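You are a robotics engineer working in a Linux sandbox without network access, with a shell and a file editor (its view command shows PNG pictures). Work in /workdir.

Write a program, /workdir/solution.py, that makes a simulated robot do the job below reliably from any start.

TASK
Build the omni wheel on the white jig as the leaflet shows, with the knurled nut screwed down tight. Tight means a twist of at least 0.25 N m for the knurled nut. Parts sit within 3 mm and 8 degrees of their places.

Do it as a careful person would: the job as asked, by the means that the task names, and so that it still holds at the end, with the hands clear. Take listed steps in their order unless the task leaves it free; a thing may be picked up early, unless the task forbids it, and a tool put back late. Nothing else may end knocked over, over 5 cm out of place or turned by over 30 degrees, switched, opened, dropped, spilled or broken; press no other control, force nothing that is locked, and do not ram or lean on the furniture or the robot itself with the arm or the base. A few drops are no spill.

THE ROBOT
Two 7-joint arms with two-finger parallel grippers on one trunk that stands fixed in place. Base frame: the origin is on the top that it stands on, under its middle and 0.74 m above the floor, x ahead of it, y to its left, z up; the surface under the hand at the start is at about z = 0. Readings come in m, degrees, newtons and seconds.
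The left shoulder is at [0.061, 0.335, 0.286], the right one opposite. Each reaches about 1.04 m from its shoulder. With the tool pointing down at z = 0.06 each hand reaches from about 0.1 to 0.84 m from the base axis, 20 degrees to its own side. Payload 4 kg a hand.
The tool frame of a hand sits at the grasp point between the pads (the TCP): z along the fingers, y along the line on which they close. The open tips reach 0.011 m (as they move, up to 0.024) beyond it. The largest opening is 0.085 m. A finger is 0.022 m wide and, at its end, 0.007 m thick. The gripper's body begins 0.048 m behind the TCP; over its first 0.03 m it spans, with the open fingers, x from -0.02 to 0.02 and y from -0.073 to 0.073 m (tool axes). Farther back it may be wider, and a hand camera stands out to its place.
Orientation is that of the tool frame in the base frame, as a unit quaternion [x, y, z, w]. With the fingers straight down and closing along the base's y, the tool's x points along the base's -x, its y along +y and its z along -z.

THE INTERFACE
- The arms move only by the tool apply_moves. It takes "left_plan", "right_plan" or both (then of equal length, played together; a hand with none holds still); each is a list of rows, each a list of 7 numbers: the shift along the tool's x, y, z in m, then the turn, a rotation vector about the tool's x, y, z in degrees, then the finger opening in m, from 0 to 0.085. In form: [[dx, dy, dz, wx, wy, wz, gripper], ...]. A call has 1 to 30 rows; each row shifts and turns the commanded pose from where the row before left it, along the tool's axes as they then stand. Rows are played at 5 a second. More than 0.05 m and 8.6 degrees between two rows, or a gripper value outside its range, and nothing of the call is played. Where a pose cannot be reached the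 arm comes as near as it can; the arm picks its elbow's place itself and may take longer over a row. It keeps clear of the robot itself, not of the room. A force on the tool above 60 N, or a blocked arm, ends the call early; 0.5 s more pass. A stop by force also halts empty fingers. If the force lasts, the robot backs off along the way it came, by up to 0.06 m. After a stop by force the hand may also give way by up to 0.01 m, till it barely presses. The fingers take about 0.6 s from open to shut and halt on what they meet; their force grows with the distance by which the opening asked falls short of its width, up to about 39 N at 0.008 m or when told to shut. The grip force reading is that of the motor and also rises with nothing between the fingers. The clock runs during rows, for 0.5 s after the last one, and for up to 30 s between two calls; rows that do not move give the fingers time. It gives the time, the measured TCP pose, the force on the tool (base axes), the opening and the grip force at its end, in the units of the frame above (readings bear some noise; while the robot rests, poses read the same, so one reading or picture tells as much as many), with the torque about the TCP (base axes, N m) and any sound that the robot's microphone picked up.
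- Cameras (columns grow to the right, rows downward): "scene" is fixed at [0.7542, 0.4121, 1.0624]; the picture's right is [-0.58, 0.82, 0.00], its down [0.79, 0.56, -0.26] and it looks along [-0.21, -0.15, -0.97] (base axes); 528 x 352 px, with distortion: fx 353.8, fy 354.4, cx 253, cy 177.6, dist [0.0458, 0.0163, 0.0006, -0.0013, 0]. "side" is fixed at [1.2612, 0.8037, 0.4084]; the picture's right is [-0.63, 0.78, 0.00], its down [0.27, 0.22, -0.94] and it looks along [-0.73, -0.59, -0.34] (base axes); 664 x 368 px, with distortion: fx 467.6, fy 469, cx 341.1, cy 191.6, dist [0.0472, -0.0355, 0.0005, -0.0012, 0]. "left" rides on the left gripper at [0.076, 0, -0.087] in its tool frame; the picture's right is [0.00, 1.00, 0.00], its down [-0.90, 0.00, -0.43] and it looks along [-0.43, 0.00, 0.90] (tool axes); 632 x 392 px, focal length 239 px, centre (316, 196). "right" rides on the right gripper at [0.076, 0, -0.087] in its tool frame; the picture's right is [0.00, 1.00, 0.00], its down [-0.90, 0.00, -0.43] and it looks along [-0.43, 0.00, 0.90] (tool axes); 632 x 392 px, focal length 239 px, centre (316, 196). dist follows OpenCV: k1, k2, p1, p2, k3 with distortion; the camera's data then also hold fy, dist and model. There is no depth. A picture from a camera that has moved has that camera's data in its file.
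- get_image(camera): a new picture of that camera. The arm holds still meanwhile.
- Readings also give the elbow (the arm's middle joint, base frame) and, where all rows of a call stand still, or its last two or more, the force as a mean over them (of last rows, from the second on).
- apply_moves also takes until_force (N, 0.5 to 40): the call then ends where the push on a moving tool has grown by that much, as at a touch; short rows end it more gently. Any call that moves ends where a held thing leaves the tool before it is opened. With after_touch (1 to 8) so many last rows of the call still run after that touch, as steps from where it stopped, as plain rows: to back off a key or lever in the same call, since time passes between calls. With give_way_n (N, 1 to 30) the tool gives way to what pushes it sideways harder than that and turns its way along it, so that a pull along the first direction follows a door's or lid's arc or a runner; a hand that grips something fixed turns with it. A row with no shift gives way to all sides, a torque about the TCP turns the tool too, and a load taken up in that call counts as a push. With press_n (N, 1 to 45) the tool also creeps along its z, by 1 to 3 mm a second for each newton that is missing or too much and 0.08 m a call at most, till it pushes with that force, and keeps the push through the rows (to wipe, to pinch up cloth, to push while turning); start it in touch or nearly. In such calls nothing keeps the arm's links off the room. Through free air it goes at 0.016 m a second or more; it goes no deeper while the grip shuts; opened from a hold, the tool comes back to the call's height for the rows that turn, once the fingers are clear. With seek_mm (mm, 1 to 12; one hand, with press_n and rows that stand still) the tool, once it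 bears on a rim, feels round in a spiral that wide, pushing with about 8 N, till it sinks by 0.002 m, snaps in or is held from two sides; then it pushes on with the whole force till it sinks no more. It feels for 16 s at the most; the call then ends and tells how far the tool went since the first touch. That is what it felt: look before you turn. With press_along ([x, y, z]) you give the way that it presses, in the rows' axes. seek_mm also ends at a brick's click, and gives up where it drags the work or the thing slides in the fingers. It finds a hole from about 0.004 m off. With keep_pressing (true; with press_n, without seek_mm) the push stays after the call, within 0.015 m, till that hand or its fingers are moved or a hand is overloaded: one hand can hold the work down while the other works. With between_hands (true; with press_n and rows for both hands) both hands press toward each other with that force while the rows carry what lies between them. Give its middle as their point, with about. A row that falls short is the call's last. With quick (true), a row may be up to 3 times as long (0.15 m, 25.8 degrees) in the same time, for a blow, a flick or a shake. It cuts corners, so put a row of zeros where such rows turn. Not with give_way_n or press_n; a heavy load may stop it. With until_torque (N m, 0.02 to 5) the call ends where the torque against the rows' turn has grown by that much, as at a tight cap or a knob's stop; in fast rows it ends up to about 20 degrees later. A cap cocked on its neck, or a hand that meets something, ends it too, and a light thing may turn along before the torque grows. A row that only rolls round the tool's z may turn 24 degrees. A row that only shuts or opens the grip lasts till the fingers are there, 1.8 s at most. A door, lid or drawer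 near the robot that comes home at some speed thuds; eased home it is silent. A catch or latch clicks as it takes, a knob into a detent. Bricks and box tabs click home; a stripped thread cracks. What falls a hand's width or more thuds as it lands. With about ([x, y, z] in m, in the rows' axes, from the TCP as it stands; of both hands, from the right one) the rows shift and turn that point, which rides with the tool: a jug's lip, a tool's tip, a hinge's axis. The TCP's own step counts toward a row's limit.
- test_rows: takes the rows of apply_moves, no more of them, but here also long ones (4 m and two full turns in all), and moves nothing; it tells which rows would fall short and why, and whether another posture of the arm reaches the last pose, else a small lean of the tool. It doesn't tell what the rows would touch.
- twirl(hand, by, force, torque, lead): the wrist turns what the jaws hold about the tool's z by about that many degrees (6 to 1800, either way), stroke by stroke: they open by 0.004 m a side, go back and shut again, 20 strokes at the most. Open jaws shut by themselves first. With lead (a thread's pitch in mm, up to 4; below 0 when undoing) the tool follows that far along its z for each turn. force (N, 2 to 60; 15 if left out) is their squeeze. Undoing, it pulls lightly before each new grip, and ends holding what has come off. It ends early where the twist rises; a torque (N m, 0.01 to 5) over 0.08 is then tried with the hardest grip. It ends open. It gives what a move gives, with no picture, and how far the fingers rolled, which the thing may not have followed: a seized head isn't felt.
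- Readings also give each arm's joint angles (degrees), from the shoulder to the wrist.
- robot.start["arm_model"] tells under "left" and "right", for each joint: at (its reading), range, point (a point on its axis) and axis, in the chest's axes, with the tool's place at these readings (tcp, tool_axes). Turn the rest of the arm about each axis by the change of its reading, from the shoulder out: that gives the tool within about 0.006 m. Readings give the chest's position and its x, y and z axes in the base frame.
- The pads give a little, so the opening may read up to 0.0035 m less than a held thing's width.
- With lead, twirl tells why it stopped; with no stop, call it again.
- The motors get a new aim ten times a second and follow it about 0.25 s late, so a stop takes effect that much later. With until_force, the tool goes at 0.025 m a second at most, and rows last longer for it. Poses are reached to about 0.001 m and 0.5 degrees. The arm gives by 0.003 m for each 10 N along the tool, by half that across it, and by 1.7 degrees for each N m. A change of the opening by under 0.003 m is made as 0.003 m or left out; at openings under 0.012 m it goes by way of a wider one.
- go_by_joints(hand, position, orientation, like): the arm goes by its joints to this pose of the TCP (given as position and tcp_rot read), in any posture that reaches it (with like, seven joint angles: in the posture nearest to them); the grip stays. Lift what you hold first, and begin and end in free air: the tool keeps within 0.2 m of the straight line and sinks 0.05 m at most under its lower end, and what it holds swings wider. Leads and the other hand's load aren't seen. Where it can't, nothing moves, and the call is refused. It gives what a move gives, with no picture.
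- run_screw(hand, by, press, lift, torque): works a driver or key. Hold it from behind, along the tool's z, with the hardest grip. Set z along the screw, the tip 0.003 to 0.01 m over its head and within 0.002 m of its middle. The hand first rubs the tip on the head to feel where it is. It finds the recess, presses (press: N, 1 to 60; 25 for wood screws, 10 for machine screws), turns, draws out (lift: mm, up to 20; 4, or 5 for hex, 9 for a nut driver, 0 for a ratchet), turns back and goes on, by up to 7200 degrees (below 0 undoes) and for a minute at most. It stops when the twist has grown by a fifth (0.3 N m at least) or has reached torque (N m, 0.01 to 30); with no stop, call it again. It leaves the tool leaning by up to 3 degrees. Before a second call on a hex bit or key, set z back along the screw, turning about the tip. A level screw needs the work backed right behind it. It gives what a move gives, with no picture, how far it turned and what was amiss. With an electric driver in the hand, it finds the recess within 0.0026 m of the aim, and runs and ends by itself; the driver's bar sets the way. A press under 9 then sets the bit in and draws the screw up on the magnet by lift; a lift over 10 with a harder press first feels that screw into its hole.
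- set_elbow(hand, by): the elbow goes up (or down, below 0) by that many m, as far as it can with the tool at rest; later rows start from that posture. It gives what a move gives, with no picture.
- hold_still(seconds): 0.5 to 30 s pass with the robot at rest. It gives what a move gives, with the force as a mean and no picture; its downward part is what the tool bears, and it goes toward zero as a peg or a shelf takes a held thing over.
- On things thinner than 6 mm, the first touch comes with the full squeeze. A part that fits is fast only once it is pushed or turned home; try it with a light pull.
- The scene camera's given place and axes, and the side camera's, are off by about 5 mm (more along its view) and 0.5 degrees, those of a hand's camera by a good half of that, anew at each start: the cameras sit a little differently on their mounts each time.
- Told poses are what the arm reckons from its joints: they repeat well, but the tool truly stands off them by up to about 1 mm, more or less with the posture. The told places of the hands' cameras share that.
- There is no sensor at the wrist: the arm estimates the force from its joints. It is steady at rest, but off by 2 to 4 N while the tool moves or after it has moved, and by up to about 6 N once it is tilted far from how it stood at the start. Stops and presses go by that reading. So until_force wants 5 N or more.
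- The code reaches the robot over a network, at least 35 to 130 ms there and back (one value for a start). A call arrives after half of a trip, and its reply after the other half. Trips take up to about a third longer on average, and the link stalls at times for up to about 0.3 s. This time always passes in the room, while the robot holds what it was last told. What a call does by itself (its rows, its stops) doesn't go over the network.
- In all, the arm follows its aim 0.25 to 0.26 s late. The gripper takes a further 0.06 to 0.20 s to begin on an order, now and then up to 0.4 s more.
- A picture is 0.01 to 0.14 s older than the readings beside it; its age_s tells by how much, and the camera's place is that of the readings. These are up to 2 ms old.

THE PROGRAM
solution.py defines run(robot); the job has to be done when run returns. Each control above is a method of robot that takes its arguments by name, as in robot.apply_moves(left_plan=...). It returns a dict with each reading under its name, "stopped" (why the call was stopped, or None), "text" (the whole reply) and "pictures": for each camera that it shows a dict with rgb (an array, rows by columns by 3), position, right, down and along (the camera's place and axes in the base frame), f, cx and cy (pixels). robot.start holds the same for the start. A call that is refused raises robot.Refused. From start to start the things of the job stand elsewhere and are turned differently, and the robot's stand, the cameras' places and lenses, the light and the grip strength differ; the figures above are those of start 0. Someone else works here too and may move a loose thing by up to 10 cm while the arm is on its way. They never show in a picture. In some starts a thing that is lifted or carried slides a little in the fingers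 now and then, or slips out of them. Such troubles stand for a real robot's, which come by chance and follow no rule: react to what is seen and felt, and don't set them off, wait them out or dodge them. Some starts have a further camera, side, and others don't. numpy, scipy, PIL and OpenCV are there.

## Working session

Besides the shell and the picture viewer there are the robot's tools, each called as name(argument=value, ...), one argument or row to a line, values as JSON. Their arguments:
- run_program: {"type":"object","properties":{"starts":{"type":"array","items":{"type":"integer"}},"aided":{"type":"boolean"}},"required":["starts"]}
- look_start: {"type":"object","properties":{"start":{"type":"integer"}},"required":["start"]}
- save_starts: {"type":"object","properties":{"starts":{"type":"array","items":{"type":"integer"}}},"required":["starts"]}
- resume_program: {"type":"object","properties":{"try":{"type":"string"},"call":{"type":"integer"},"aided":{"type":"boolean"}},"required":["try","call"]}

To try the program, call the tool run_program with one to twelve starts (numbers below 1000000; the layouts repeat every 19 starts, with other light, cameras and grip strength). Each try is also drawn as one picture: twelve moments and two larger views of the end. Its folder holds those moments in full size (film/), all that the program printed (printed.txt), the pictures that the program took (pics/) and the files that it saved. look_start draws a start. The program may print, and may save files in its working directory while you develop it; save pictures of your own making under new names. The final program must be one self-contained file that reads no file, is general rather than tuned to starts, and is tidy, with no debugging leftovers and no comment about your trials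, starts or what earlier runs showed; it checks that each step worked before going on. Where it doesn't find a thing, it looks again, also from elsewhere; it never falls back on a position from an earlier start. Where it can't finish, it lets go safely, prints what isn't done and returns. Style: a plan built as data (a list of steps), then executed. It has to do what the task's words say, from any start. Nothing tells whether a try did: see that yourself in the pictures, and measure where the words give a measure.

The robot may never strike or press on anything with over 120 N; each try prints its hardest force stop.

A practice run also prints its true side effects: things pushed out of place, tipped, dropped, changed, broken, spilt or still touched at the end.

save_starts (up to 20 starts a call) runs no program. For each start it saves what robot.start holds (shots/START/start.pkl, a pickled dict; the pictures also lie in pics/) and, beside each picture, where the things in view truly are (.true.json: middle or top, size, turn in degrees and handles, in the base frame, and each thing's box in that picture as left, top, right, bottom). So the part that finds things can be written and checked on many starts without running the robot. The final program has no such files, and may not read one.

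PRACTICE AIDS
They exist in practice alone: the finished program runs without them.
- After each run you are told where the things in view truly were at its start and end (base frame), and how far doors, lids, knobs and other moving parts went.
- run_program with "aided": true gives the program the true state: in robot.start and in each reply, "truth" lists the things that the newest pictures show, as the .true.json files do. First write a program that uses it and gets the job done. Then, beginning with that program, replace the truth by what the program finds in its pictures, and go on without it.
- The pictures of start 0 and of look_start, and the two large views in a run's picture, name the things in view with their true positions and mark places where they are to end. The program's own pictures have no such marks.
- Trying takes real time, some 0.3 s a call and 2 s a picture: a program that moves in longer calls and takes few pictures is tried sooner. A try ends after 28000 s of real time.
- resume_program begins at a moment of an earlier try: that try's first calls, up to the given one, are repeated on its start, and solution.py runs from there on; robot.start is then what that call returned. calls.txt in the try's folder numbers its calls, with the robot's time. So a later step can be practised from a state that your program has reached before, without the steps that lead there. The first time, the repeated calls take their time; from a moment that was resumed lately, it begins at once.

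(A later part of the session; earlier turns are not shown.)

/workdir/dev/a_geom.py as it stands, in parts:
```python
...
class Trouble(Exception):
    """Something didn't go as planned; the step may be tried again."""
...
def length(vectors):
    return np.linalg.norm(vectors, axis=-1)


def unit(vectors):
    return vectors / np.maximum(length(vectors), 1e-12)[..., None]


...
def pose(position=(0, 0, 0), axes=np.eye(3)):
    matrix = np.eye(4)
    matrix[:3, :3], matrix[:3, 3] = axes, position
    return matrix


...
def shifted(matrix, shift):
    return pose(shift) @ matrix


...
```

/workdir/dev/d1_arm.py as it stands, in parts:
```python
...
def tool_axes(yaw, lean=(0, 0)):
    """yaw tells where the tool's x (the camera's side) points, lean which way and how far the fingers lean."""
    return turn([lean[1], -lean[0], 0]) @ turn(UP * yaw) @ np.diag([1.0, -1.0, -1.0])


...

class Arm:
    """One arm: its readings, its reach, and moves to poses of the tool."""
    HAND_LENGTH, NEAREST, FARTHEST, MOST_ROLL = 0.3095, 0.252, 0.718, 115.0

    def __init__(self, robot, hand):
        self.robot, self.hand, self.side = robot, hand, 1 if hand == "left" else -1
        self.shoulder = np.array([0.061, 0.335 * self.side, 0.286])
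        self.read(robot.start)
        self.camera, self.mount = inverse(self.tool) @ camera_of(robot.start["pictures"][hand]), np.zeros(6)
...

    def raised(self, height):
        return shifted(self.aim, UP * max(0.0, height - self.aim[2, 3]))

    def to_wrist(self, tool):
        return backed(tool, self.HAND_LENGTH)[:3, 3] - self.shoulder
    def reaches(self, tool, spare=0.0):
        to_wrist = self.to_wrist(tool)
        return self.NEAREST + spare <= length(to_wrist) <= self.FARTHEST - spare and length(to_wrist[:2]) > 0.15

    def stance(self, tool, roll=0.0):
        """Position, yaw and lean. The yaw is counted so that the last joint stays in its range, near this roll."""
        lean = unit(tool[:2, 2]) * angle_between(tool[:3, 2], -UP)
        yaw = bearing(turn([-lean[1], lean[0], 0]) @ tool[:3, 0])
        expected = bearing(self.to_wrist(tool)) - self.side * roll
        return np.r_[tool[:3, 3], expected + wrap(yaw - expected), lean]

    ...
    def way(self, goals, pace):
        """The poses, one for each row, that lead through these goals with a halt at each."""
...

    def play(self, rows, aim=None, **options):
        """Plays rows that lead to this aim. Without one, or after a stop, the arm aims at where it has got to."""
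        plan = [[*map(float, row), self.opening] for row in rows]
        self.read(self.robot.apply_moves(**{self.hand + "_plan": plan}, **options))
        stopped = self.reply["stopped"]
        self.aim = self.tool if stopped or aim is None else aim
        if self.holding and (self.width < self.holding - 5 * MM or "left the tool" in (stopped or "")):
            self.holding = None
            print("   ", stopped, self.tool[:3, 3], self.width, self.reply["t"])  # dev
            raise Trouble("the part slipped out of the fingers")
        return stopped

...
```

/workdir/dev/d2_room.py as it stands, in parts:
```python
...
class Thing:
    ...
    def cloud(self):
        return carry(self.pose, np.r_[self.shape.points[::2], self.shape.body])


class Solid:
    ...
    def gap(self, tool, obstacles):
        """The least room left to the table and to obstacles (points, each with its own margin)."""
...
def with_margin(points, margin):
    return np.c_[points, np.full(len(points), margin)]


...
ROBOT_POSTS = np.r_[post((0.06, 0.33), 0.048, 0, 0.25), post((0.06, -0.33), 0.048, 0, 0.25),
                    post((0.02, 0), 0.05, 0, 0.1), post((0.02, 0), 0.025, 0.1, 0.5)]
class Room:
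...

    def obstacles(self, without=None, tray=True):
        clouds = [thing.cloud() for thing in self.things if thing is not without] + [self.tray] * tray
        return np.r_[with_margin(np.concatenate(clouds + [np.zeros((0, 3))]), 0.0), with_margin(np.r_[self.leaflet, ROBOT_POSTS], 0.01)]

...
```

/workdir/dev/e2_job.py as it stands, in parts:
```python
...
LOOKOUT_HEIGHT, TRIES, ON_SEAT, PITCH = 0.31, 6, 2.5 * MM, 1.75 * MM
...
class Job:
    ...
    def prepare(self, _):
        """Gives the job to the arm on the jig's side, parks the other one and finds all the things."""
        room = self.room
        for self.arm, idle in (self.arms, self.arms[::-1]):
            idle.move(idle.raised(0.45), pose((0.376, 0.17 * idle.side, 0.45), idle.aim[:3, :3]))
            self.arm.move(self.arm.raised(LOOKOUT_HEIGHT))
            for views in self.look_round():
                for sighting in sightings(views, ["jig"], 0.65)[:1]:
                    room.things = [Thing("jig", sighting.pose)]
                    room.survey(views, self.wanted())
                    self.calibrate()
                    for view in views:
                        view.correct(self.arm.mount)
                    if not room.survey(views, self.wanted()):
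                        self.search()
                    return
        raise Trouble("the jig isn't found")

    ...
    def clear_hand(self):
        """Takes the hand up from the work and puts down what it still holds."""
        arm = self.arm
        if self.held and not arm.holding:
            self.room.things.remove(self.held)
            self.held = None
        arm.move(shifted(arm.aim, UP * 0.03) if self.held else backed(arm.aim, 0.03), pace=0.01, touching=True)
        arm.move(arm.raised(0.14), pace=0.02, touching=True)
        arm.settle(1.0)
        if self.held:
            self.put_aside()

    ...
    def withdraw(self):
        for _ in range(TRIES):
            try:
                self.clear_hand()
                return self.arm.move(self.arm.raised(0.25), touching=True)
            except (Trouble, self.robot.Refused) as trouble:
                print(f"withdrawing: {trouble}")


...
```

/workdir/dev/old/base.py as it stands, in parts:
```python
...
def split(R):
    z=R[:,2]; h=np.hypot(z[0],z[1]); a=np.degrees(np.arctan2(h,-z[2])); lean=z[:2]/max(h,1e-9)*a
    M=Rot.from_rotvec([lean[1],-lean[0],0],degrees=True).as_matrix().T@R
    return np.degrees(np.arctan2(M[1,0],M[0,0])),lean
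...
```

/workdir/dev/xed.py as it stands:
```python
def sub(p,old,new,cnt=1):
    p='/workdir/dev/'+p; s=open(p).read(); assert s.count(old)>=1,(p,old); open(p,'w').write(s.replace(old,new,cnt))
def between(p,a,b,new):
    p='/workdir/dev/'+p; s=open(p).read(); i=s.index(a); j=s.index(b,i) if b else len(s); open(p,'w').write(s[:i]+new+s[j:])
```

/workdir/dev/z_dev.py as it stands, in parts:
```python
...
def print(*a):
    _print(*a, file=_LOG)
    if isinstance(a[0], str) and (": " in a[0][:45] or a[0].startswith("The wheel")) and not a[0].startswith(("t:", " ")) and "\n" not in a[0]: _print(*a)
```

```bash
cd /workdir/dev; cat > /tmp/e.py <<'EOF'
from xed import *
between('d2_room.py','    def obstacles(self',None,'''    def obstacles(self, without=None, tray=True, margin=0.01):
        """Points that the hand must stay off, each with a margin: none for parts, this one for what is less sure."""
        clouds = [thing.cloud() for thing in self.things if thing is not without] + [self.tray] * tray
        return np.r_[with_margin(np.concatenate(clouds + [np.zeros((0, 3))]), 0.0),
                     with_margin(np.r_[self.leaflet, ROBOT_POSTS], margin)]

    def route(self, arm, goal, solid, without=None):
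        """Goals for the arm that lead to this one past the things in the way, with as much room as can be had."""
        def clear(tool):
            wanted = min(room, *(gap + widening * length(tool[:3, 3] - place) for place, gap in ends))
            return arm.reaches(tool, spare=-0.006) and solid.gap(tool, obstacles) > wanted - 0.001

        for room, widening, margin in ((0.012, 0.2, 0.01), (0.012, 0.0, 0.01), (0.002, 0.0, 0.005)):
            obstacles = self.obstacles(without, margin=margin)
            ends = [(end[:3, 3], solid.gap(end, obstacles)) for end in (arm.aim, goal)]
            for goals in arm.ways_to(goal):
                if all(map(clear, arm.way(goals, 0.012))):
                    return goals
        raise Trouble("there is no free way")


''')
sub('d1_arm.py','    def play(self, rows','''    def ways_to(self, goal):
        """Lists of goals that lead to this one: the low and straight ones first, then higher ones and detours."""
        start, end = self.stance(self.aim, self.roll), self.stance(goal)
        across, half = np.cross(UP, unit((end - start)[:3] * [1, 1, 0])), (start + end) / 2
        choices = itertools.product(np.arange(0.03, 0.36, 0.015), (0, 0.08, -0.08, 0.16, -0.16))
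        for height, detour in sorted(choices, key=lambda choice: choice[0] + abs(choice[1])):
            first, last = (raised(tool, height) for tool in (self.aim, goal))
            bend = pose((first[:3, 3] + last[:3, 3]) / 2 + across * detour, tool_axes(half[3], half[4:]))
            needed = height > start[2], detour != 0, height > end[2], True
            yield list(itertools.compress((first, bend, last, goal), needed))

    def play(self, rows''')
sub('d1_arm.py','''    def raised(self, height):
        return shifted(self.aim, UP * max(0.0, height - self.aim[2, 3]))

''','')
sub('d1_arm.py','''class Arm:''','''def raised(tool, height):
    return shifted(tool, UP * max(0.0, height - tool[2, 3]))


class Arm:''')
sub('e2_job.py','idle.raised(0.45)','raised(idle.aim, 0.45)')
sub('e2_job.py','self.arm.raised(LOOKOUT_HEIGHT)','raised(self.arm.aim, LOOKOUT_HEIGHT)')
sub('e2_job.py','arm.raised(0.14)','raised(arm.aim, 0.14)')
sub('e2_job.py','self.arm.raised(0.25)','raised(self.arm.aim, 0.25)')
EOF
PYTHONPATH=. python3 /tmp/e.py; cd ..; grep -n "\.raised" dev/[a-e]*_*.py; python3 dev/t28.py | sed -n '1,/----/p' | grep -v "^   " | cut -c1-200 | head -8; python3 dev/fake.py 2>&1 | tail -19 | cut -c1-220; dev/build.sh z_dev.py
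```

```text
leaflet 0.8423666954040527 [ 0.493 -0.051  0.   ] -172.0
survey [] [('roller', 365, 259, 18, 0), ('roller', 207, 174, 18, -2), ('roller', 311, 174, 18, 1), ('roller', 364, 174, 18, -2), ('roller', 260, 260, 18, 1), ('roller', 208, 260, 18, 0), ('roller', 26
36 [  0.78670701  -0.05086206   0.02976437 -75.           9.31748562 -34.77332975] 0.7104381627321499
[ 0.7    0.115 -0.   ] [  0.69681995   0.12201301   0.06976437 -65.60807792  14.86713714 -32.78670818] 0.5637192264789579
 gaps 0.00775896673306758 0.018549477417061346
 ok [array([0.813, 0.072, 0.07 ]), array([0.697, 0.122, 0.07 ])]
[ 0.7   0.13 -0.  ] [  0.69667244   0.13694423   0.06976437 -64.39706594  15.55674949 -32.46517435] 0.5591399210327894
 gaps 0.00775896673306758 0.026086684630427383
0 [('hub', 0, 28.5), 1, ('middle', 0, 48.5), 1, ('cover', 33, 13.8), 1, ('washer', 18, 41.8), 1, ('nut', 0, 37.6), 1] 0.5s
1 [('hub', 0, 28.5), 1, ('middle', 0, 48.5), 1, ('cover', 30, 13.8), 2, ('washer', 9, 41.8), 1, ('nut', 33, 37.6), 1] 0.6s
2 [('hub', 0, 28.5), 1, ('middle', 0, 48.5), 1, ('cover', 36, 13.8), 2, ('washer', 12, 41.8), 1, ('nut', 33, 37.6), 1] 0.6s
3 [('hub', 0, 28.5), 1, ('middle', 0, 48.5), 1, ('cover', 9, 48.5), 1, ('washer', 0, 41.8), 1, ('nut', 15, 37.6), 1] 0.5s
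4 [('hub', 0, 28.5), 1, ('middle', 0, 48.5), 1, ('cover', 30, 13.8), 1, ('washer', 0, 41.8), 1, ('nut', 0, 37.6), 1] 0.5s
5 [('hub', 0, 28.5), 1, ('middle', 18, 48.5), 1, ('cover', 3, 48.5), 1, ('washer', 0, 41.8), 1, ('nut', 48, 37.6), 2] 0.6s
6 [('hub', 0, 28.5), 1, ('middle', 0, 48.5), 1, ('cover', 0, 48.5), 1, ('washer', 24, 41.8), 1, ('nut', 42, 37.6), 1] 0.5s
7 [('hub', 0, 28.5), 1, ('middle', 0, 48.5), 1, ('cover', 30, 13.8), 1, ('washer', 18, 41.8), 1, ('nut', 0, 37.6), 1] 0.5s
8 [('hub', 0, 28.5), 1, ('middle', 0, 48.5), 1, ('cover', 30, 13.8), 1, ('washer', 18, 41.8), 1, ('nut', 3, 37.6), 1] 0.5s
9 [('hub', 0, 28.5), 1, ('middle', 0, 48.5), 1, ('cover', 30, 13.8), 1, ('washer', 0, 41.8), 1, ('nut', 42, 37.6), 1] 0.5s
10 [('hub', 0, 28.5), 1, ('middle', 0, 48.5), 1, ('cover', 30, 13.8), 1, ('washer', 21, 41.8), 1, ('nut', 21, 37.6), 1] 0.5s
11 [('hub', 0, 28.5), 1, ('middle', 0, 48.5), 1, ('cover', 30, 13.8), 1, ('washer', 45, 41.8), 1, ('nut', 39, 37.6), 1] 0.5s
12 [('hub', 0, 28.5), 1, ('middle', 0, 48.5), 1, ('cover', 30, 13.8), 1, ('washer', 45, 41.8), 1, ('nut', 3, 37.6), 1] 0.5s
13 [('hub', 0, 28.5), 1, ('middle', 0, 48.5), 1, ('cover', 33, 13.8), 1, ('washer', 0, 41.8), 1, ('nut', 39, 37.6), 2] 6.7s
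14 [('hub', 0, 28.5), 1, ('middle', 6, 48.5), 1, ('cover', 3, 48.5), 1, ('washer', 36, 41.8), 1, ('nut', 48, 37.6), 1] 0.5s
15 [('hub', 0, 28.5), 1, ('middle', 6, 48.5), 1, ('cover', 0, 48.5), 1, ('washer', 27, 41.8), 1, ('nut', 0, 37.6), 1] 0.5s
16 [('hub', 0, 28.5), 1, ('middle', 0, 48.5), 1, ('cover', 30, 13.8), 1, ('washer', 0, 41.8), 1, ('nut', 24, 37.6), 1] 0.5s
17 [('hub', 0, 28.5), 1, ('middle', 0, 48.5), 1, ('cover', 30, 13.8), 1, ('washer', 9, 41.8), 1, ('nut', 0, 37.6), 1] 0.5s
18 [('hub', 0, 28.5), 1, ('middle', 0, 48.5), 1, ('cover', 30, 13.8), 1, ('washer', 51, 41.8), 1, ('nut', 39, 37.6), 1] 0.5s
```

run_program(
  starts=[190,191,194,198,200,202,205,206,207,203,195,204],
)

```text
start 190: the program ran to its end; ended at 669 s after 386 calls; force stops 0; side effects: none; picture: runs/020_start190/film.png
truly, at the start (base frame, m): hub plate middle [0.53, 0.317, 0.031], turned -10.0 degrees; middle plate middle [0.75, 0.193, 0.013], turned 87.0 degrees; cover plate middle [0.936, 0.301, 0.004], turned 5.0 degrees; thrust washer middle [0.801, 0.033, 0.004], turned -161.0 degrees; wheel roller middle [0.365, 0.259, 0.018], turned 180.0 degrees; wheel roller middle [0.312, 0.259, 0.018], turned 180.0 degrees; wheel roller middle [0.261, 0.259, 0.018], turned 180.0 degrees; wheel roller middle [0.208, 0.259, 0.018], turned 180.0 degrees; wheel roller middle [0.156, 0.259, 0.018], turned 180.0 degrees; wheel roller middle [0.365, 0.175, 0.018], turned 180.0 degrees; wheel roller middle [0.312, 0.175, 0.018], turned 180.0 degrees; wheel roller middle [0.261, 0.175, 0.018], turned 180.0 degrees; wheel roller middle [0.208, 0.175, 0.018], turned 180.0 degrees; wheel roller middle [0.156, 0.175, 0.018], turned 180.0 degrees; knurled nut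 middle [0.729, 0.335, 0.007], turned -150.0 degrees; leaflet middle [0.448, -0.153, 0.133], turned -177.0 degrees
truly, at the end (base frame, m): hub plate middle [0.503, 0.203, 0.051], turned -36.0 degrees; middle plate middle [0.505, 0.202, 0.044], turned 108.0 degrees; cover plate middle [0.506, 0.201, 0.06], turned -36.0 degrees; thrust washer middle [0.505, 0.202, 0.068], turned -156.0 degrees; wheel roller middle [0.489, 0.25, 0.028], turned -72.0 degrees; wheel roller middle [0.489, 0.154, 0.028], turned -108.0 degrees; wheel roller middle [0.521, 0.249, 0.053], turned -108.0 degrees; wheel roller middle [0.464, 0.172, 0.053], turned 36.0 degrees; wheel roller middle [0.555, 0.202, 0.053], turned 180.0 degrees; wheel roller middle [0.546, 0.231, 0.028], turned -144.0 degrees; wheel roller middle [0.454, 0.202, 0.028], turned 180.0 degrees; wheel roller middle [0.545, 0.172, 0.028], turned 144.0 degrees; wheel roller middle [0.464, 0.231, 0.053], turned -36.0 degrees; wheel roller middle [0.52, 0.154, 0.053], turned -72.0 degrees; knurled nut middle [0.505, 0.202, 0.079], turned -32.0 degrees; leaflet middle [0.448, -0.153, 0.133], turned -177.0 degrees
The wheel is built and its nut is tight.

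start 191: the program ran to its end; ended at 728 s after 426 calls; force stops 0; side effects: none; picture: runs/020_start191/film.png
truly, at the start (base frame, m): hub plate middle [0.683, 0.291, 0.031], turned 94.0 degrees; middle plate middle [0.653, 0.121, 0.013], turned 14.0 degrees; cover plate middle [0.862, 0.319, 0.004], turned -27.0 degrees; thrust washer middle [0.789, 0.14, 0.004], turned -34.0 degrees; wheel roller middle [0.364, 0.259, 0.018], turned 180.0 degrees; wheel roller middle [0.312, 0.259, 0.018], turned 180.0 degrees; wheel roller middle [0.26, 0.259, 0.018], turned 180.0 degrees; wheel roller middle [0.208, 0.259, 0.018], turned -180.0 degrees; wheel roller middle [0.156, 0.259, 0.018], turned -180.0 degrees; wheel roller middle [0.364, 0.175, 0.018], turned 180.0 degrees; wheel roller middle [0.312, 0.175, 0.018], turned 180.0 degrees; wheel roller middle [0.26, 0.175, 0.018], turned 180.0 degrees; wheel roller middle [0.208, 0.175, 0.018], turned -180.0 degrees; wheel roller middle [0.156, 0.175, 0.018], turned -180.0 degrees; knurled nut middle [0.912, 0.09, 0.007], turned -108.0 degrees; leaflet middle [0.617, -0.158, 0.133], turned -167.0 degrees
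truly, at the end (base frame, m): hub plate middle [0.505, 0.2, 0.051], turned 105.0 degrees; middle plate middle [0.505, 0.202, 0.044], turned 33.0 degrees; cover plate middle [0.507, 0.201, 0.06], turned -39.0 degrees; thrust washer middle [0.505, 0.201, 0.068], turned -33.0 degrees; wheel roller middle [0.492, 0.25, 0.028], turned -74.0 degrees; wheel roller middle [0.487, 0.155, 0.028], turned -111.0 degrees; wheel roller middle [0.523, 0.249, 0.053], turned -111.0 degrees; wheel roller middle [0.463, 0.174, 0.053], turned 34.0 degrees; wheel roller middle [0.555, 0.2, 0.053], turned 178.0 degrees; wheel roller middle [0.547, 0.23, 0.028], turned -146.0 degrees; wheel roller middle [0.455, 0.204, 0.028], turned 178.0 degrees; wheel roller middle [0.544, 0.171, 0.028], turned 141.0 degrees; wheel roller middle [0.466, 0.233, 0.053], turned -39.0 degrees; wheel roller middle [0.519, 0.153, 0.053], turned -75.0 degrees; knurled nut middle [0.505, 0.202, 0.079], turned 17.0 degrees; leaflet middle [0.617, -0.158, 0.133], turned -167.0 degrees
cover plate on the middle plate: the fingers met something beside the cover
The wheel is built and its nut is tight.

start 194: the program ran to its end; ended at 697 s after 388 calls; force stops 0; side effects: none; picture: runs/020_start194/film.png
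truly, at the start (base frame, m): hub plate middle [0.503, 0.341, 0.031], turned 59.0 degrees; middle plate middle [0.725, 0.113, 0.013], turned 28.0 degrees; cover plate middle [0.915, 0.222, 0.004], turned -118.0 degrees; thrust washer middle [0.576, 0.137, 0.004], turned 31.0 degrees; wheel roller middle [0.365, 0.259, 0.018], turned 180.0 degrees; wheel roller middle [0.312, 0.259, 0.018], turned 180.0 degrees; wheel roller middle [0.261, 0.259, 0.018], turned 180.0 degrees; wheel roller middle [0.208, 0.259, 0.018], turned 180.0 degrees; wheel roller middle [0.156, 0.259, 0.018], turned 180.0 degrees; wheel roller middle [0.365, 0.175, 0.018], turned 180.0 degrees; wheel roller middle [0.312, 0.175, 0.018], turned 180.0 degrees; wheel roller middle [0.261, 0.175, 0.018], turned 180.0 degrees; wheel roller middle [0.208, 0.175, 0.018], turned 180.0 degrees; wheel roller middle [0.156, 0.175, 0.018], turned 180.0 degrees; knurled nut middle [0.649, 0.298, 0.007], turned 40.0 degrees; leaflet middle [0.547, -0.131, 0.133], turned -170.0 degrees
truly, at the end (base frame, m): hub plate middle [0.503, 0.201, 0.051], turned 37.0 degrees; middle plate middle [0.505, 0.202, 0.044], turned 37.0 degrees; cover plate middle [0.504, 0.2, 0.06], turned -107.0 degrees; thrust washer middle [0.505, 0.201, 0.068], turned 36.0 degrees; wheel roller middle [0.489, 0.249, 0.028], turned -71.0 degrees; wheel roller middle [0.49, 0.154, 0.028], turned -107.0 degrees; wheel roller middle [0.52, 0.25, 0.053], turned -107.0 degrees; wheel roller middle [0.465, 0.172, 0.053], turned 37.0 degrees; wheel roller middle [0.556, 0.202, 0.053], turned -179.0 degrees; wheel roller middle [0.545, 0.232, 0.028], turned -143.0 degrees; wheel roller middle [0.454, 0.201, 0.028], turned -179.0 degrees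; wheel roller middle [0.546, 0.173, 0.028], turned 145.0 degrees; wheel roller middle [0.464, 0.231, 0.053], turned -35.0 degrees; wheel roller middle [0.521, 0.154, 0.053], turned -71.0 degrees; knurled nut middle [0.505, 0.202, 0.079], turned 131.0 degrees; leaflet middle [0.547, -0.131, 0.133], turned -170.0 degrees
nut started on the stud: the nut isn't where it was
The wheel is built and its nut is tight.

start 198: the program ran to its end; ended at 745 s after 442 calls; force stops 0; side effects: none; picture: runs/020_start198/film.png
truly, at the start (base frame, m): hub plate middle [0.666, 0.258, 0.031], turned 35.0 degrees; middle plate middle [0.538, 0.073, 0.013], turned 142.0 degrees; cover plate middle [0.913, 0.211, 0.004], turned -101.0 degrees; thrust washer middle [0.818, 0.07, 0.004], turned 13.0 degrees; wheel roller middle [0.365, 0.259, 0.018], turned 180.0 degrees; wheel roller middle [0.312, 0.259, 0.018], turned 180.0 degrees; wheel roller middle [0.261, 0.259, 0.018], turned 180.0 degrees; wheel roller middle [0.208, 0.259, 0.018], turned 180.0 degrees; wheel roller middle [0.156, 0.259, 0.018], turned 180.0 degrees; wheel roller middle [0.365, 0.175, 0.018], turned 180.0 degrees; wheel roller middle [0.312, 0.175, 0.018], turned 180.0 degrees; wheel roller middle [0.261, 0.175, 0.018], turned 180.0 degrees; wheel roller middle [0.208, 0.175, 0.018], turned 180.0 degrees; wheel roller middle [0.156, 0.175, 0.018], turned 180.0 degrees; knurled nut middle [0.721, 0.081, 0.007], turned -114.0 degrees; leaflet middle [0.58, -0.179, 0.133], turned -168.0 degrees
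truly, at the end (base frame, m): hub plate middle [0.504, 0.201, 0.051], turned 36.0 degrees; middle plate middle [0.505, 0.202, 0.044], turned -180.0 degrees; cover plate middle [0.505, 0.2, 0.06], turned -107.0 degrees; thrust washer middle [0.506, 0.202, 0.068], turned 17.0 degrees; wheel roller middle [0.489, 0.25, 0.028], turned -72.0 degrees; wheel roller middle [0.49, 0.154, 0.028], turned -108.0 degrees; wheel roller middle [0.52, 0.249, 0.053], turned -108.0 degrees; wheel roller middle [0.465, 0.172, 0.053], turned 36.0 degrees; wheel roller middle [0.556, 0.202, 0.053], turned -180.0 degrees; wheel roller middle [0.546, 0.231, 0.028], turned -144.0 degrees; wheel roller middle [0.454, 0.201, 0.028], turned -180.0 degrees; wheel roller middle [0.546, 0.172, 0.028], turned 144.0 degrees; wheel roller middle [0.465, 0.231, 0.053], turned -36.0 degrees; wheel roller middle [0.521, 0.154, 0.053], turned -72.0 degrees; knurled nut middle [0.505, 0.202, 0.079], turned -13.0 degrees; leaflet middle [0.58, -0.179, 0.133], turned -168.0 degrees
nut started on the stud: the nut has slid off the axis of the hand
The wheel is built and its nut is tight.

start 200: the program ran to its end; ended at 718 s after 403 calls; force stops 0; side effects: none; picture: runs/020_start200/film.png
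truly, at the start (base frame, m): hub plate middle [0.648, 0.272, 0.031], turned -3.0 degrees; middle plate middle [0.53, 0.048, 0.013], turned -137.0 degrees; cover plate middle [0.952, 0.303, 0.004], turned -20.0 degrees; thrust washer middle [0.807, 0.0, 0.004], turned 164.0 degrees; wheel roller middle [0.365, 0.259, 0.018], turned 180.0 degrees; wheel roller middle [0.312, 0.259, 0.018], turned 180.0 degrees; wheel roller middle [0.261, 0.259, 0.018], turned 180.0 degrees; wheel roller middle [0.208, 0.259, 0.018], turned 180.0 degrees; wheel roller middle [0.156, 0.259, 0.018], turned 180.0 degrees; wheel roller middle [0.365, 0.175, 0.018], turned 180.0 degrees; wheel roller middle [0.312, 0.175, 0.018], turned 180.0 degrees; wheel roller middle [0.261, 0.175, 0.018], turned 180.0 degrees; wheel roller middle [0.208, 0.175, 0.018], turned 180.0 degrees; wheel roller middle [0.156, 0.175, 0.018], turned 180.0 degrees; knurled nut middle [0.852, 0.168, 0.007], turned 85.0 degrees; leaflet middle [0.441, -0.175, 0.133], turned 173.0 degrees
truly, at the end (base frame, m): hub plate middle [0.503, 0.203, 0.051], turned -35.0 degrees; middle plate middle [0.505, 0.202, 0.044], turned -107.0 degrees; cover plate middle [0.506, 0.201, 0.06], turned -35.0 degrees; thrust washer middle [0.506, 0.202, 0.068], turned 171.0 degrees; wheel roller middle [0.489, 0.249, 0.028], turned -71.0 degrees; wheel roller middle [0.49, 0.154, 0.028], turned -107.0 degrees; wheel roller middle [0.519, 0.25, 0.053], turned -107.0 degrees; wheel roller middle [0.465, 0.171, 0.053], turned 37.0 degrees; wheel roller middle [0.555, 0.203, 0.053], turned -179.0 degrees; wheel roller middle [0.545, 0.232, 0.028], turned -142.0 degrees; wheel roller middle [0.455, 0.201, 0.028], turned -179.0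 degrees; wheel roller middle [0.546, 0.173, 0.028], turned 145.0 degrees; wheel roller middle [0.464, 0.23, 0.053], turned -35.0 degrees; wheel roller middle [0.521, 0.154, 0.053], turned -71.0 degrees; knurled nut middle [0.505, 0.202, 0.079], turned -144.0 degrees; leaflet middle [0.441, -0.175, 0.133], turned 173.0 degrees
The wheel is built and its nut is tight.

start 202: the program ran to its end; ended at 729 s after 422 calls; force stops 0; side effects: none; picture: runs/020_start202/film.png
truly, at the start (base frame, m): hub plate middle [0.607, 0.298, 0.031], turned 103.0 degrees; middle plate middle [0.694, 0.077, 0.013], turned 145.0 degrees; cover plate middle [0.878, 0.244, 0.004], turned 11.0 degrees; thrust washer middle [1.0, 0.28, 0.004], turned -118.0 degrees; wheel roller middle [0.415, 0.259, 0.018], turned 180.0 degrees; wheel roller middle [0.362, 0.259, 0.018], turned 180.0 degrees; wheel roller middle [0.311, 0.259, 0.018], turned 180.0 degrees; wheel roller middle [0.258, 0.259, 0.018], turned 180.0 degrees; wheel roller middle [0.206, 0.259, 0.018], turned 180.0 degrees; wheel roller middle [0.415, 0.175, 0.018], turned 180.0 degrees; wheel roller middle [0.362, 0.175, 0.018], turned 180.0 degrees; wheel roller middle [0.311, 0.175, 0.018], turned 180.0 degrees; wheel roller middle [0.258, 0.175, 0.018], turned 180.0 degrees; wheel roller middle [0.206, 0.175, 0.018], turned 180.0 degrees; knurled nut middle [0.764, 0.219, 0.007], turned -83.0 degrees; leaflet middle [0.466, -0.166, 0.133], turned 172.0 degrees
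truly, at the end (base frame, m): hub plate middle [0.556, 0.2, 0.051], turned 105.0 degrees; middle plate middle [0.555, 0.202, 0.044], turned 177.0 degrees; cover plate middle [0.557, 0.203, 0.06], turned 32.0 degrees; thrust washer middle [0.555, 0.201, 0.068], turned -113.0 degrees; wheel roller middle [0.542, 0.25, 0.028], turned -75.0 degrees; wheel roller middle [0.537, 0.155, 0.028], turned -111.0 degrees; wheel roller middle [0.573, 0.249, 0.053], turned -111.0 degrees; wheel roller middle [0.513, 0.175, 0.053], turned 33.0 degrees; wheel roller middle [0.606, 0.199, 0.053], turned 177.0 degrees; wheel roller middle [0.597, 0.23, 0.028], turned -147.0 degrees; wheel roller middle [0.505, 0.204, 0.028], turned 177.0 degrees; wheel roller middle [0.594, 0.17, 0.028], turned 141.0 degrees; wheel roller middle [0.517, 0.233, 0.053], turned -39.0 degrees; wheel roller middle [0.568, 0.153, 0.053], turned -75.0 degrees; knurled nut middle [0.555, 0.202, 0.079], turned 47.0 degrees; leaflet middle [0.466, -0.166, 0.133], turned 172.0 degrees
The wheel is built and its nut is tight.

start 205: the program ran to its end; ended at 659 s after 385 calls; force stops 0; side effects: none; picture: runs/020_start205/film.png
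truly, at the start (base frame, m): hub plate middle [0.508, 0.32, 0.031], turned -163.0 degrees; middle plate middle [0.762, 0.135, 0.013], turned 177.0 degrees; cover plate middle [0.753, 0.304, 0.004], turned 44.0 degrees; thrust washer middle [0.85, 0.02, 0.004], turned -128.0 degrees; wheel roller middle [0.365, 0.259, 0.018], turned 180.0 degrees; wheel roller middle [0.312, 0.259, 0.018], turned 180.0 degrees; wheel roller middle [0.261, 0.259, 0.018], turned 180.0 degrees; wheel roller middle [0.208, 0.259, 0.018], turned 180.0 degrees; wheel roller middle [0.156, 0.259, 0.018], turned 180.0 degrees; wheel roller middle [0.365, 0.175, 0.018], turned 180.0 degrees; wheel roller middle [0.312, 0.175, 0.018], turned 180.0 degrees; wheel roller middle [0.261, 0.175, 0.018], turned 180.0 degrees; wheel roller middle [0.208, 0.175, 0.018], turned 180.0 degrees; wheel roller middle [0.156, 0.175, 0.018], turned 180.0 degrees; knurled nut middle [0.443, 0.076, 0.007], turned -56.0 degrees; leaflet middle [0.551, -0.147, 0.133], turned -176.0 degrees
truly, at the end (base frame, m): hub plate middle [0.507, 0.202, 0.051], turned 179.0 degrees; middle plate middle [0.505, 0.202, 0.044], turned 180.0 degrees; cover plate middle [0.507, 0.203, 0.06], turned 36.0 degrees; thrust washer middle [0.505, 0.202, 0.068], turned -123.0 degrees; wheel roller middle [0.49, 0.25, 0.028], turned -73.0 degrees; wheel roller middle [0.489, 0.154, 0.028], turned -108.0 degrees; wheel roller middle [0.521, 0.25, 0.053], turned -108.0 degrees; wheel roller middle [0.464, 0.173, 0.053], turned 35.0 degrees; wheel roller middle [0.555, 0.202, 0.053], turned 180.0 degrees; wheel roller middle [0.547, 0.231, 0.028], turned -145.0 degrees; wheel roller middle [0.455, 0.202, 0.028], turned 179.0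 degrees; wheel roller middle [0.546, 0.172, 0.028], turned 143.0 degrees; wheel roller middle [0.465, 0.232, 0.053], turned -36.0 degrees; wheel roller middle [0.52, 0.154, 0.053], turned -72.0 degrees; knurled nut middle [0.505, 0.202, 0.079], turned 69.0 degrees; leaflet middle [0.551, -0.147, 0.133], turned -176.0 degrees
The wheel is built and its nut is tight.

start 206: the program ran to its end; ended at 680 s after 402 calls; force stops 0; side effects: none; picture: runs/020_start206/film.png
truly, at the start (base frame, m): hub plate middle [0.539, 0.308, 0.031], turned -127.0 degrees; middle plate middle [0.548, 0.103, 0.013], turned 9.0 degrees; cover plate middle [0.863, 0.312, 0.004], turned 5.0 degrees; thrust washer middle [0.702, 0.255, 0.004], turned -6.0 degrees; wheel roller middle [0.365, 0.259, 0.018], turned 180.0 degrees; wheel roller middle [0.312, 0.259, 0.018], turned 180.0 degrees; wheel roller middle [0.261, 0.259, 0.018], turned 180.0 degrees; wheel roller middle [0.208, 0.259, 0.018], turned 180.0 degrees; wheel roller middle [0.156, 0.259, 0.018], turned 180.0 degrees; wheel roller middle [0.365, 0.175, 0.018], turned 180.0 degrees; wheel roller middle [0.312, 0.175, 0.018], turned 180.0 degrees; wheel roller middle [0.261, 0.175, 0.018], turned 180.0 degrees; wheel roller middle [0.208, 0.175, 0.018], turned 180.0 degrees; wheel roller middle [0.156, 0.175, 0.018], turned 180.0 degrees; knurled nut middle [0.854, 0.11, 0.007], turned -127.0 degrees; leaflet middle [0.499, -0.145, 0.133], turned -169.0 degrees
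truly, at the end (base frame, m): hub plate middle [0.505, 0.204, 0.051], turned -109.0 degrees; middle plate middle [0.505, 0.202, 0.044], turned 34.0 degrees; cover plate middle [0.506, 0.201, 0.06], turned -38.0 degrees; thrust washer middle [0.505, 0.202, 0.068], turned -2.0 degrees; wheel roller middle [0.491, 0.25, 0.028], turned -73.0 degrees; wheel roller middle [0.488, 0.154, 0.028], turned -109.0 degrees; wheel roller middle [0.522, 0.249, 0.053], turned -110.0 degrees; wheel roller middle [0.463, 0.173, 0.053], turned 35.0 degrees; wheel roller middle [0.555, 0.2, 0.053], turned 178.0 degrees; wheel roller middle [0.546, 0.231, 0.028], turned -145.0 degrees; wheel roller middle [0.455, 0.203, 0.028], turned 179.0 degrees; wheel roller middle [0.545, 0.171, 0.028], turned 143.0 degrees; wheel roller middle [0.465, 0.232, 0.053], turned -38.0 degrees; wheel roller middle [0.519, 0.154, 0.053], turned -73.0 degrees; knurled nut middle [0.505, 0.202, 0.079], turned -20.0 degrees; leaflet middle [0.499, -0.145, 0.133], turned -169.0 degrees
The wheel is built and its nut is tight.

start 207: the program ran to its end; ended at 840 s after 490 calls; force stops 0; side effects: none; picture: runs/020_start207/film.png
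truly, at the start (base frame, m): hub plate middle [0.51, 0.078, 0.031], turned 167.0 degrees; middle plate middle [0.701, 0.094, 0.013], turned 0.0 degrees; cover plate middle [0.88, 0.328, 0.004], turned 98.0 degrees; thrust washer middle [0.798, 0.213, 0.004], turned 120.0 degrees; wheel roller middle [0.365, 0.259, 0.018], turned 180.0 degrees; wheel roller middle [0.312, 0.259, 0.018], turned 180.0 degrees; wheel roller middle [0.261, 0.259, 0.018], turned 180.0 degrees; wheel roller middle [0.208, 0.259, 0.018], turned 180.0 degrees; wheel roller middle [0.156, 0.259, 0.018], turned 180.0 degrees; wheel roller middle [0.365, 0.175, 0.018], turned 180.0 degrees; wheel roller middle [0.312, 0.175, 0.018], turned 180.0 degrees; wheel roller middle [0.261, 0.175, 0.018], turned 180.0 degrees; wheel roller middle [0.208, 0.175, 0.018], turned 180.0 degrees; wheel roller middle [0.156, 0.175, 0.018], turned 180.0 degrees; knurled nut middle [0.637, 0.199, 0.007], turned -42.0 degrees; leaflet middle [0.478, -0.129, 0.133], turned -177.0 degrees
truly, at the end (base frame, m): hub plate middle [0.507, 0.202, 0.051], turned 179.0 degrees; middle plate middle [0.505, 0.202, 0.044], turned -37.0 degrees; cover plate middle [0.505, 0.204, 0.06], turned 107.0 degrees; thrust washer middle [0.505, 0.202, 0.068], turned 126.0 degrees; wheel roller middle [0.49, 0.25, 0.028], turned -72.0 degrees; wheel roller middle [0.489, 0.153, 0.028], turned -109.0 degrees; wheel roller middle [0.521, 0.249, 0.053], turned -109.0 degrees; wheel roller middle [0.464, 0.173, 0.053], turned 35.0 degrees; wheel roller middle [0.555, 0.201, 0.053], turned 179.0 degrees; wheel roller middle [0.546, 0.231, 0.028], turned -145.0 degrees; wheel roller middle [0.455, 0.202, 0.028], turned 179.0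 degrees; wheel roller middle [0.546, 0.171, 0.028], turned 143.0 degrees; wheel roller middle [0.465, 0.232, 0.053], turned -37.0 degrees; wheel roller middle [0.52, 0.153, 0.053], turned -72.0 degrees; knurled nut middle [0.505, 0.202, 0.079], turned 101.0 degrees; leaflet middle [0.478, -0.129, 0.133], turned -177.0 degrees
middle plate on the hub: the middle isn't where it was
nut started on the stud: the nut has slid off the axis of the hand
nut started on the stud: the nut isn't where it was
The wheel is built and its nut is tight.

start 203: the program ran to its end; ended at 721 s after 423 calls; force stops 0; side effects: none; picture: runs/020_start203/film.png
truly, at the start (base frame, m): hub plate middle [0.559, 0.294, 0.031], turned -67.0 degrees; middle plate middle [0.752, 0.318, 0.013], turned 147.0 degrees; cover plate middle [0.95, 0.169, 0.004], turned -29.0 degrees; thrust washer middle [0.542, 0.12, 0.004], turned 124.0 degrees; wheel roller middle [0.365, 0.259, 0.018], turned 180.0 degrees; wheel roller middle [0.312, 0.259, 0.018], turned 180.0 degrees; wheel roller middle [0.261, 0.259, 0.018], turned 180.0 degrees; wheel roller middle [0.208, 0.259, 0.018], turned 180.0 degrees; wheel roller middle [0.156, 0.259, 0.018], turned 180.0 degrees; wheel roller middle [0.365, 0.175, 0.018], turned 180.0 degrees; wheel roller middle [0.312, 0.175, 0.018], turned 180.0 degrees; wheel roller middle [0.261, 0.175, 0.018], turned 180.0 degrees; wheel roller middle [0.208, 0.175, 0.018], turned 180.0 degrees; wheel roller middle [0.156, 0.175, 0.018], turned 180.0 degrees; knurled nut middle [0.788, -0.059, 0.007], turned 102.0 degrees; leaflet middle [0.494, -0.047, 0.133], turned -173.0 degrees
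truly, at the end (base frame, m): hub plate middle [0.504, 0.203, 0.051], turned -39.0 degrees; middle plate middle [0.505, 0.202, 0.044], turned 178.0 degrees; cover plate middle [0.506, 0.201, 0.06], turned -39.0 degrees; thrust washer middle [0.505, 0.202, 0.068], turned 125.0 degrees; wheel roller middle [0.492, 0.25, 0.028], turned -75.0 degrees; wheel roller middle [0.487, 0.155, 0.028], turned -111.0 degrees; wheel roller middle [0.523, 0.249, 0.053], turned -110.0 degrees; wheel roller middle [0.463, 0.174, 0.053], turned 34.0 degrees; wheel roller middle [0.555, 0.2, 0.053], turned 178.0 degrees; wheel roller middle [0.547, 0.23, 0.028], turned -147.0 degrees; wheel roller middle [0.454, 0.204, 0.028], turned 177.0 degrees; wheel roller middle [0.544, 0.171, 0.028], turned 141.0 degrees; wheel roller middle [0.466, 0.233, 0.053], turned -38.0 degrees; wheel roller middle [0.519, 0.153, 0.053], turned -74.0 degrees; knurled nut middle [0.505, 0.202, 0.079], turned -113.0 degrees; leaflet middle [0.494, -0.047, 0.133], turned -173.0 degrees
nut started on the stud: the nut has slid off the axis of the hand
The wheel is built and its nut is tight.

start 195: the program ran to its end; ended at 707 s after 403 calls; force stops 0; side effects: none; picture: runs/020_start195/film.png
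truly, at the start (base frame, m): hub plate middle [0.635, 0.216, 0.031], turned 6.0 degrees; middle plate middle [0.842, 0.153, 0.013], turned -12.0 degrees; cover plate middle [0.783, 0.32, 0.004], turned 86.0 degrees; thrust washer middle [0.538, 0.072, 0.004], turned -147.0 degrees; wheel roller middle [0.365, 0.259, 0.018], turned 180.0 degrees; wheel roller middle [0.312, 0.259, 0.018], turned 180.0 degrees; wheel roller middle [0.261, 0.259, 0.018], turned 180.0 degrees; wheel roller middle [0.208, 0.259, 0.018], turned 180.0 degrees; wheel roller middle [0.156, 0.259, 0.018], turned 180.0 degrees; wheel roller middle [0.365, 0.175, 0.018], turned 180.0 degrees; wheel roller middle [0.312, 0.175, 0.018], turned 180.0 degrees; wheel roller middle [0.261, 0.175, 0.018], turned 180.0 degrees; wheel roller middle [0.208, 0.175, 0.018], turned 180.0 degrees; wheel roller middle [0.156, 0.175, 0.018], turned 180.0 degrees; knurled nut middle [0.979, 0.093, 0.007], turned -172.0 degrees; leaflet middle [0.549, -0.173, 0.133], turned 175.0 degrees
truly, at the end (base frame, m): hub plate middle [0.504, 0.201, 0.051], turned 35.0 degrees; middle plate middle [0.505, 0.202, 0.044], turned -36.0 degrees; cover plate middle [0.504, 0.203, 0.06], turned 108.0 degrees; thrust washer middle [0.505, 0.201, 0.068], turned -143.0 degrees; wheel roller middle [0.49, 0.25, 0.028], turned -73.0 degrees; wheel roller middle [0.489, 0.154, 0.028], turned -109.0 degrees; wheel roller middle [0.521, 0.249, 0.053], turned -108.0 degrees; wheel roller middle [0.464, 0.172, 0.053], turned 36.0 degrees; wheel roller middle [0.555, 0.201, 0.053], turned 180.0 degrees; wheel roller middle [0.546, 0.231, 0.028], turned -145.0 degrees; wheel roller middle [0.454, 0.203, 0.028], turned 179.0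 degrees; wheel roller middle [0.545, 0.172, 0.028], turned 143.0 degrees; wheel roller middle [0.464, 0.231, 0.053], turned -36.0 degrees; wheel roller middle [0.52, 0.153, 0.053], turned -72.0 degrees; knurled nut middle [0.505, 0.202, 0.079], turned -45.0 degrees; leaflet middle [0.549, -0.173, 0.133], turned 175.0 degrees
The wheel is built and its nut is tight.

start 204: the program ran to its end; ended at 716 s after 421 calls; force stops 0; side effects: none; picture: runs/020_start204/film.png
truly, at the start (base frame, m): hub plate middle [0.583, 0.274, 0.031], turned -127.0 degrees; middle plate middle [0.73, 0.038, 0.013], turned -6.0 degrees; cover plate middle [0.788, 0.258, 0.004], turned 63.0 degrees; thrust washer middle [0.951, 0.2, 0.004], turned -111.0 degrees; wheel roller middle [0.364, 0.259, 0.018], turned 180.0 degrees; wheel roller middle [0.312, 0.259, 0.018], turned 180.0 degrees; wheel roller middle [0.26, 0.259, 0.018], turned 180.0 degrees; wheel roller middle [0.208, 0.259, 0.018], turned -180.0 degrees; wheel roller middle [0.156, 0.259, 0.018], turned -180.0 degrees; wheel roller middle [0.364, 0.175, 0.018], turned 180.0 degrees; wheel roller middle [0.312, 0.175, 0.018], turned 180.0 degrees; wheel roller middle [0.26, 0.175, 0.018], turned 180.0 degrees; wheel roller middle [0.208, 0.175, 0.018], turned -180.0 degrees; wheel roller middle [0.156, 0.175, 0.018], turned -180.0 degrees; knurled nut middle [1.01, 0.292, 0.007], turned -164.0 degrees; leaflet middle [0.397, -0.102, 0.133], turned 165.0 degrees
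truly, at the end (base frame, m): hub plate middle [0.506, 0.204, 0.051], turned -110.0 degrees; middle plate middle [0.505, 0.202, 0.044], turned -39.0 degrees; cover plate middle [0.507, 0.203, 0.06], turned 33.0 degrees; thrust washer middle [0.506, 0.202, 0.068], turned -109.0 degrees; wheel roller middle [0.491, 0.25, 0.028], turned -74.0 degrees; wheel roller middle [0.488, 0.155, 0.028], turned -110.0 degrees; wheel roller middle [0.523, 0.248, 0.053], turned -111.0 degrees; wheel roller middle [0.463, 0.174, 0.053], turned 33.0 degrees; wheel roller middle [0.555, 0.199, 0.053], turned 177.0 degrees; wheel roller middle [0.547, 0.23, 0.028], turned -146.0 degrees; wheel roller middle [0.455, 0.204, 0.028], turned 178.0 degrees; wheel roller middle [0.544, 0.17, 0.028], turned 141.0 degrees; wheel roller middle [0.466, 0.233, 0.053], turned -39.0 degrees; wheel roller middle [0.518, 0.153, 0.053], turned -75.0 degrees; knurled nut middle [0.505, 0.202, 0.079], turned -38.0 degrees; leaflet middle [0.397, -0.102, 0.133], turned 165.0 degrees
The wheel is built and its nut is tight.
```

```bash
cd /workdir; for d in runs/020_*; do echo "$(basename $d) g=$(grep -m1 'gripped hub' $d/log.txt | sed 's/.* g \([0-9.]*\) .*/\1/') $(grep '  twirl' $d/log.txt | python3 -c "
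import sys,re
o=[]
for l in sys.stdin:
    a=l.split(None,3); v=eval(a[3]); o.append(f\"{int(v[2])}{'*' if v[0] and 'torque asked' in v[0] else ('?'+v[0] if v[0] else '')}\"+('' if a[2]=='0.45' else '@'+a[2]))
print(' '.join(o))") W=$(grep -c WIGGLE $d/log.txt) S=$(grep -c SLID $d/log.txt) R=$(grep -c rejected $d/log.txt)"; done; for s in 198 207 203; do echo == $s; grep "has slid off" -B7 runs/020_start$s/log.txt | cut -c1-150; done
```

```text
020_start190 g=34.8 360 720 720 242* 17* 11* W=1 S=0 R=0
020_start191 g=40.9 360 720 720 230* 12* 8* W=2 S=0 R=4
020_start194 g=24.7 360 720 720 216* 55* 58* W=1 S=0 R=4
020_start195 g=24.7 360 720 720 216* 39* 11* W=1 S=0 R=0
020_start198 g=23.7 360 720 720 256* 30* 121* W=2 S=0 R=4
020_start200 g=41.7 360 720 720 222* 2* 2* W=1 S=0 R=0
020_start202 g=33.2 360 720 720 216* 2* 30* W=6 S=0 R=0
020_start203 g=27.1 360 720 720 230* 22* 56* W=0 S=0 R=3
020_start204 g=34.8 360 720 720 242* 2* 2* W=2 S=1 R=0
020_start205 g=41.0 360 720 720 216* 8* 2* W=0 S=0 R=0
020_start206 g=33.9 360 720 720 242* 11* 20* W=0 S=0 R=0
020_start207 g=34.6 360 720 720 230* 11* 20* W=0 S=0 R=16
== 198
  v58 measure nut [715.9  82.3  -0. ] yaw 0.0 d [-3.5  1.2 -0.   0.   0.   0. ] q 0.35 n 141
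    down 0.008  err [0.2 0.2 1.2] F [-0.4, 0.8, 0.7] w 0.0547 g 0.0 t 427.6 
    down 0.0  err [0.5 0.1 0.8] F [-0.1, -1.8, -1.3] w 0.0547 g 0.1 t 428.5 
    gripped nut (0,) err [0.5 0.  1. ] F [0.0, -1.3, -1.6] w 0.0375 g 24.4 t 429.6 [22 71  5 34 -5 75 -4]
  v59 held nut [473.2 208.4  93.2] yaw 4.6 d [ 3.9 -0.   2.   0.1 -0.8  0. ] q 0.45 n 105
  v59 wide nut [473.2 208.4  93.3] yaw 4.6 d [ 3.9 -0.   2.   0.  -0.9  0. ] q 0.45 n 105
  v59 measure hub [505.2 201.7  19.2] yaw 35.0 d [ 0.9 -0.6 -0.1 -0.   0.   0.3] q 0.47 n 125
nut started on the stud: the nut has slid off the axis of the hand
== 207
  v70 measure nut [632.3 199.7  -0. ] yaw 0.0 d [-3.2  1.8 -0.   0.   0.   0. ] q 0.34 n 140
    down 0.008  err [-0.  -0.3 -0.2] F [-0.3, 0.3, 0.4] w 0.0547 g 0.1 t 495.7 
    down 0.0  err [-0.4  0.   0. ] F [-0.4, 0.2, 0.8] w 0.0547 g 0.0 t 496.8 
    gripped nut (0,) err [-0.3 -0.1  0.2] F [-0.4, 0.5, 0.9] w 0.0373 g 34.3 t 498.2 [16 54  7 75 -7 52 -8]
  v71 held nut [473.5 197.7  94.2] yaw 6.8 d [ 3.5  0.2  2.6  0.  -0.2  0. ] q 0.39 n 103
  v71 wide nut [475.1 198.1  96.2] yaw 6.8 d [4.3 0.1 0.6 0.  4.9 0. ] q 0.40 n 100
  v71 measure hub [504.9 202.1  19.1] yaw 36.6 d [ 0.1  0.3 -0.  -0.  -0.  -0.3] q 0.51 n 124
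nut started on the stud: the nut has slid off the axis of the hand
== 203
  v56 measure nut [699.8 114.    0. ] yaw 9.5 d [-0.4 -1.   0.   0.   0.   0. ] q 0.46 n 141
    down 0.008  err [ 0.1 -0.2  0.3] F [-0.8, -1.4, 0.0] w 0.0539 g 0.0 t 414.7 
    down 0.0  err [ 0.1 -0.2 -0.3] F [-1.3, -2.2, 0.7] w 0.0539 g 0.0 t 415.6 
    gripped nut (0,) err [ 0.  -0.2 -0.2] F [-1.2, -2.1, 0.8] w 0.038 g 27.3 t 417.0 [ 13  67 -16  46  16  69  39]
  v57 held nut [491.7 236.3  95.9] yaw 4.6 d [-0.8  0.   0.6 -0.1  4.4  0. ] q 0.56 n 101
  v57 wide nut [492.  235.6  96.5] yaw 4.7 d [-0.4  0.  -0.   0.   5.9 -0. ] q 0.56 n 99
  v57 measure hub [504.7 201.6  19.1] yaw 36.0 d [-0.4 -0.6 -0.   0.  -0.   1.2] q 0.48 n 115
nut started on the stud: the nut has slid off the axis of the hand
```

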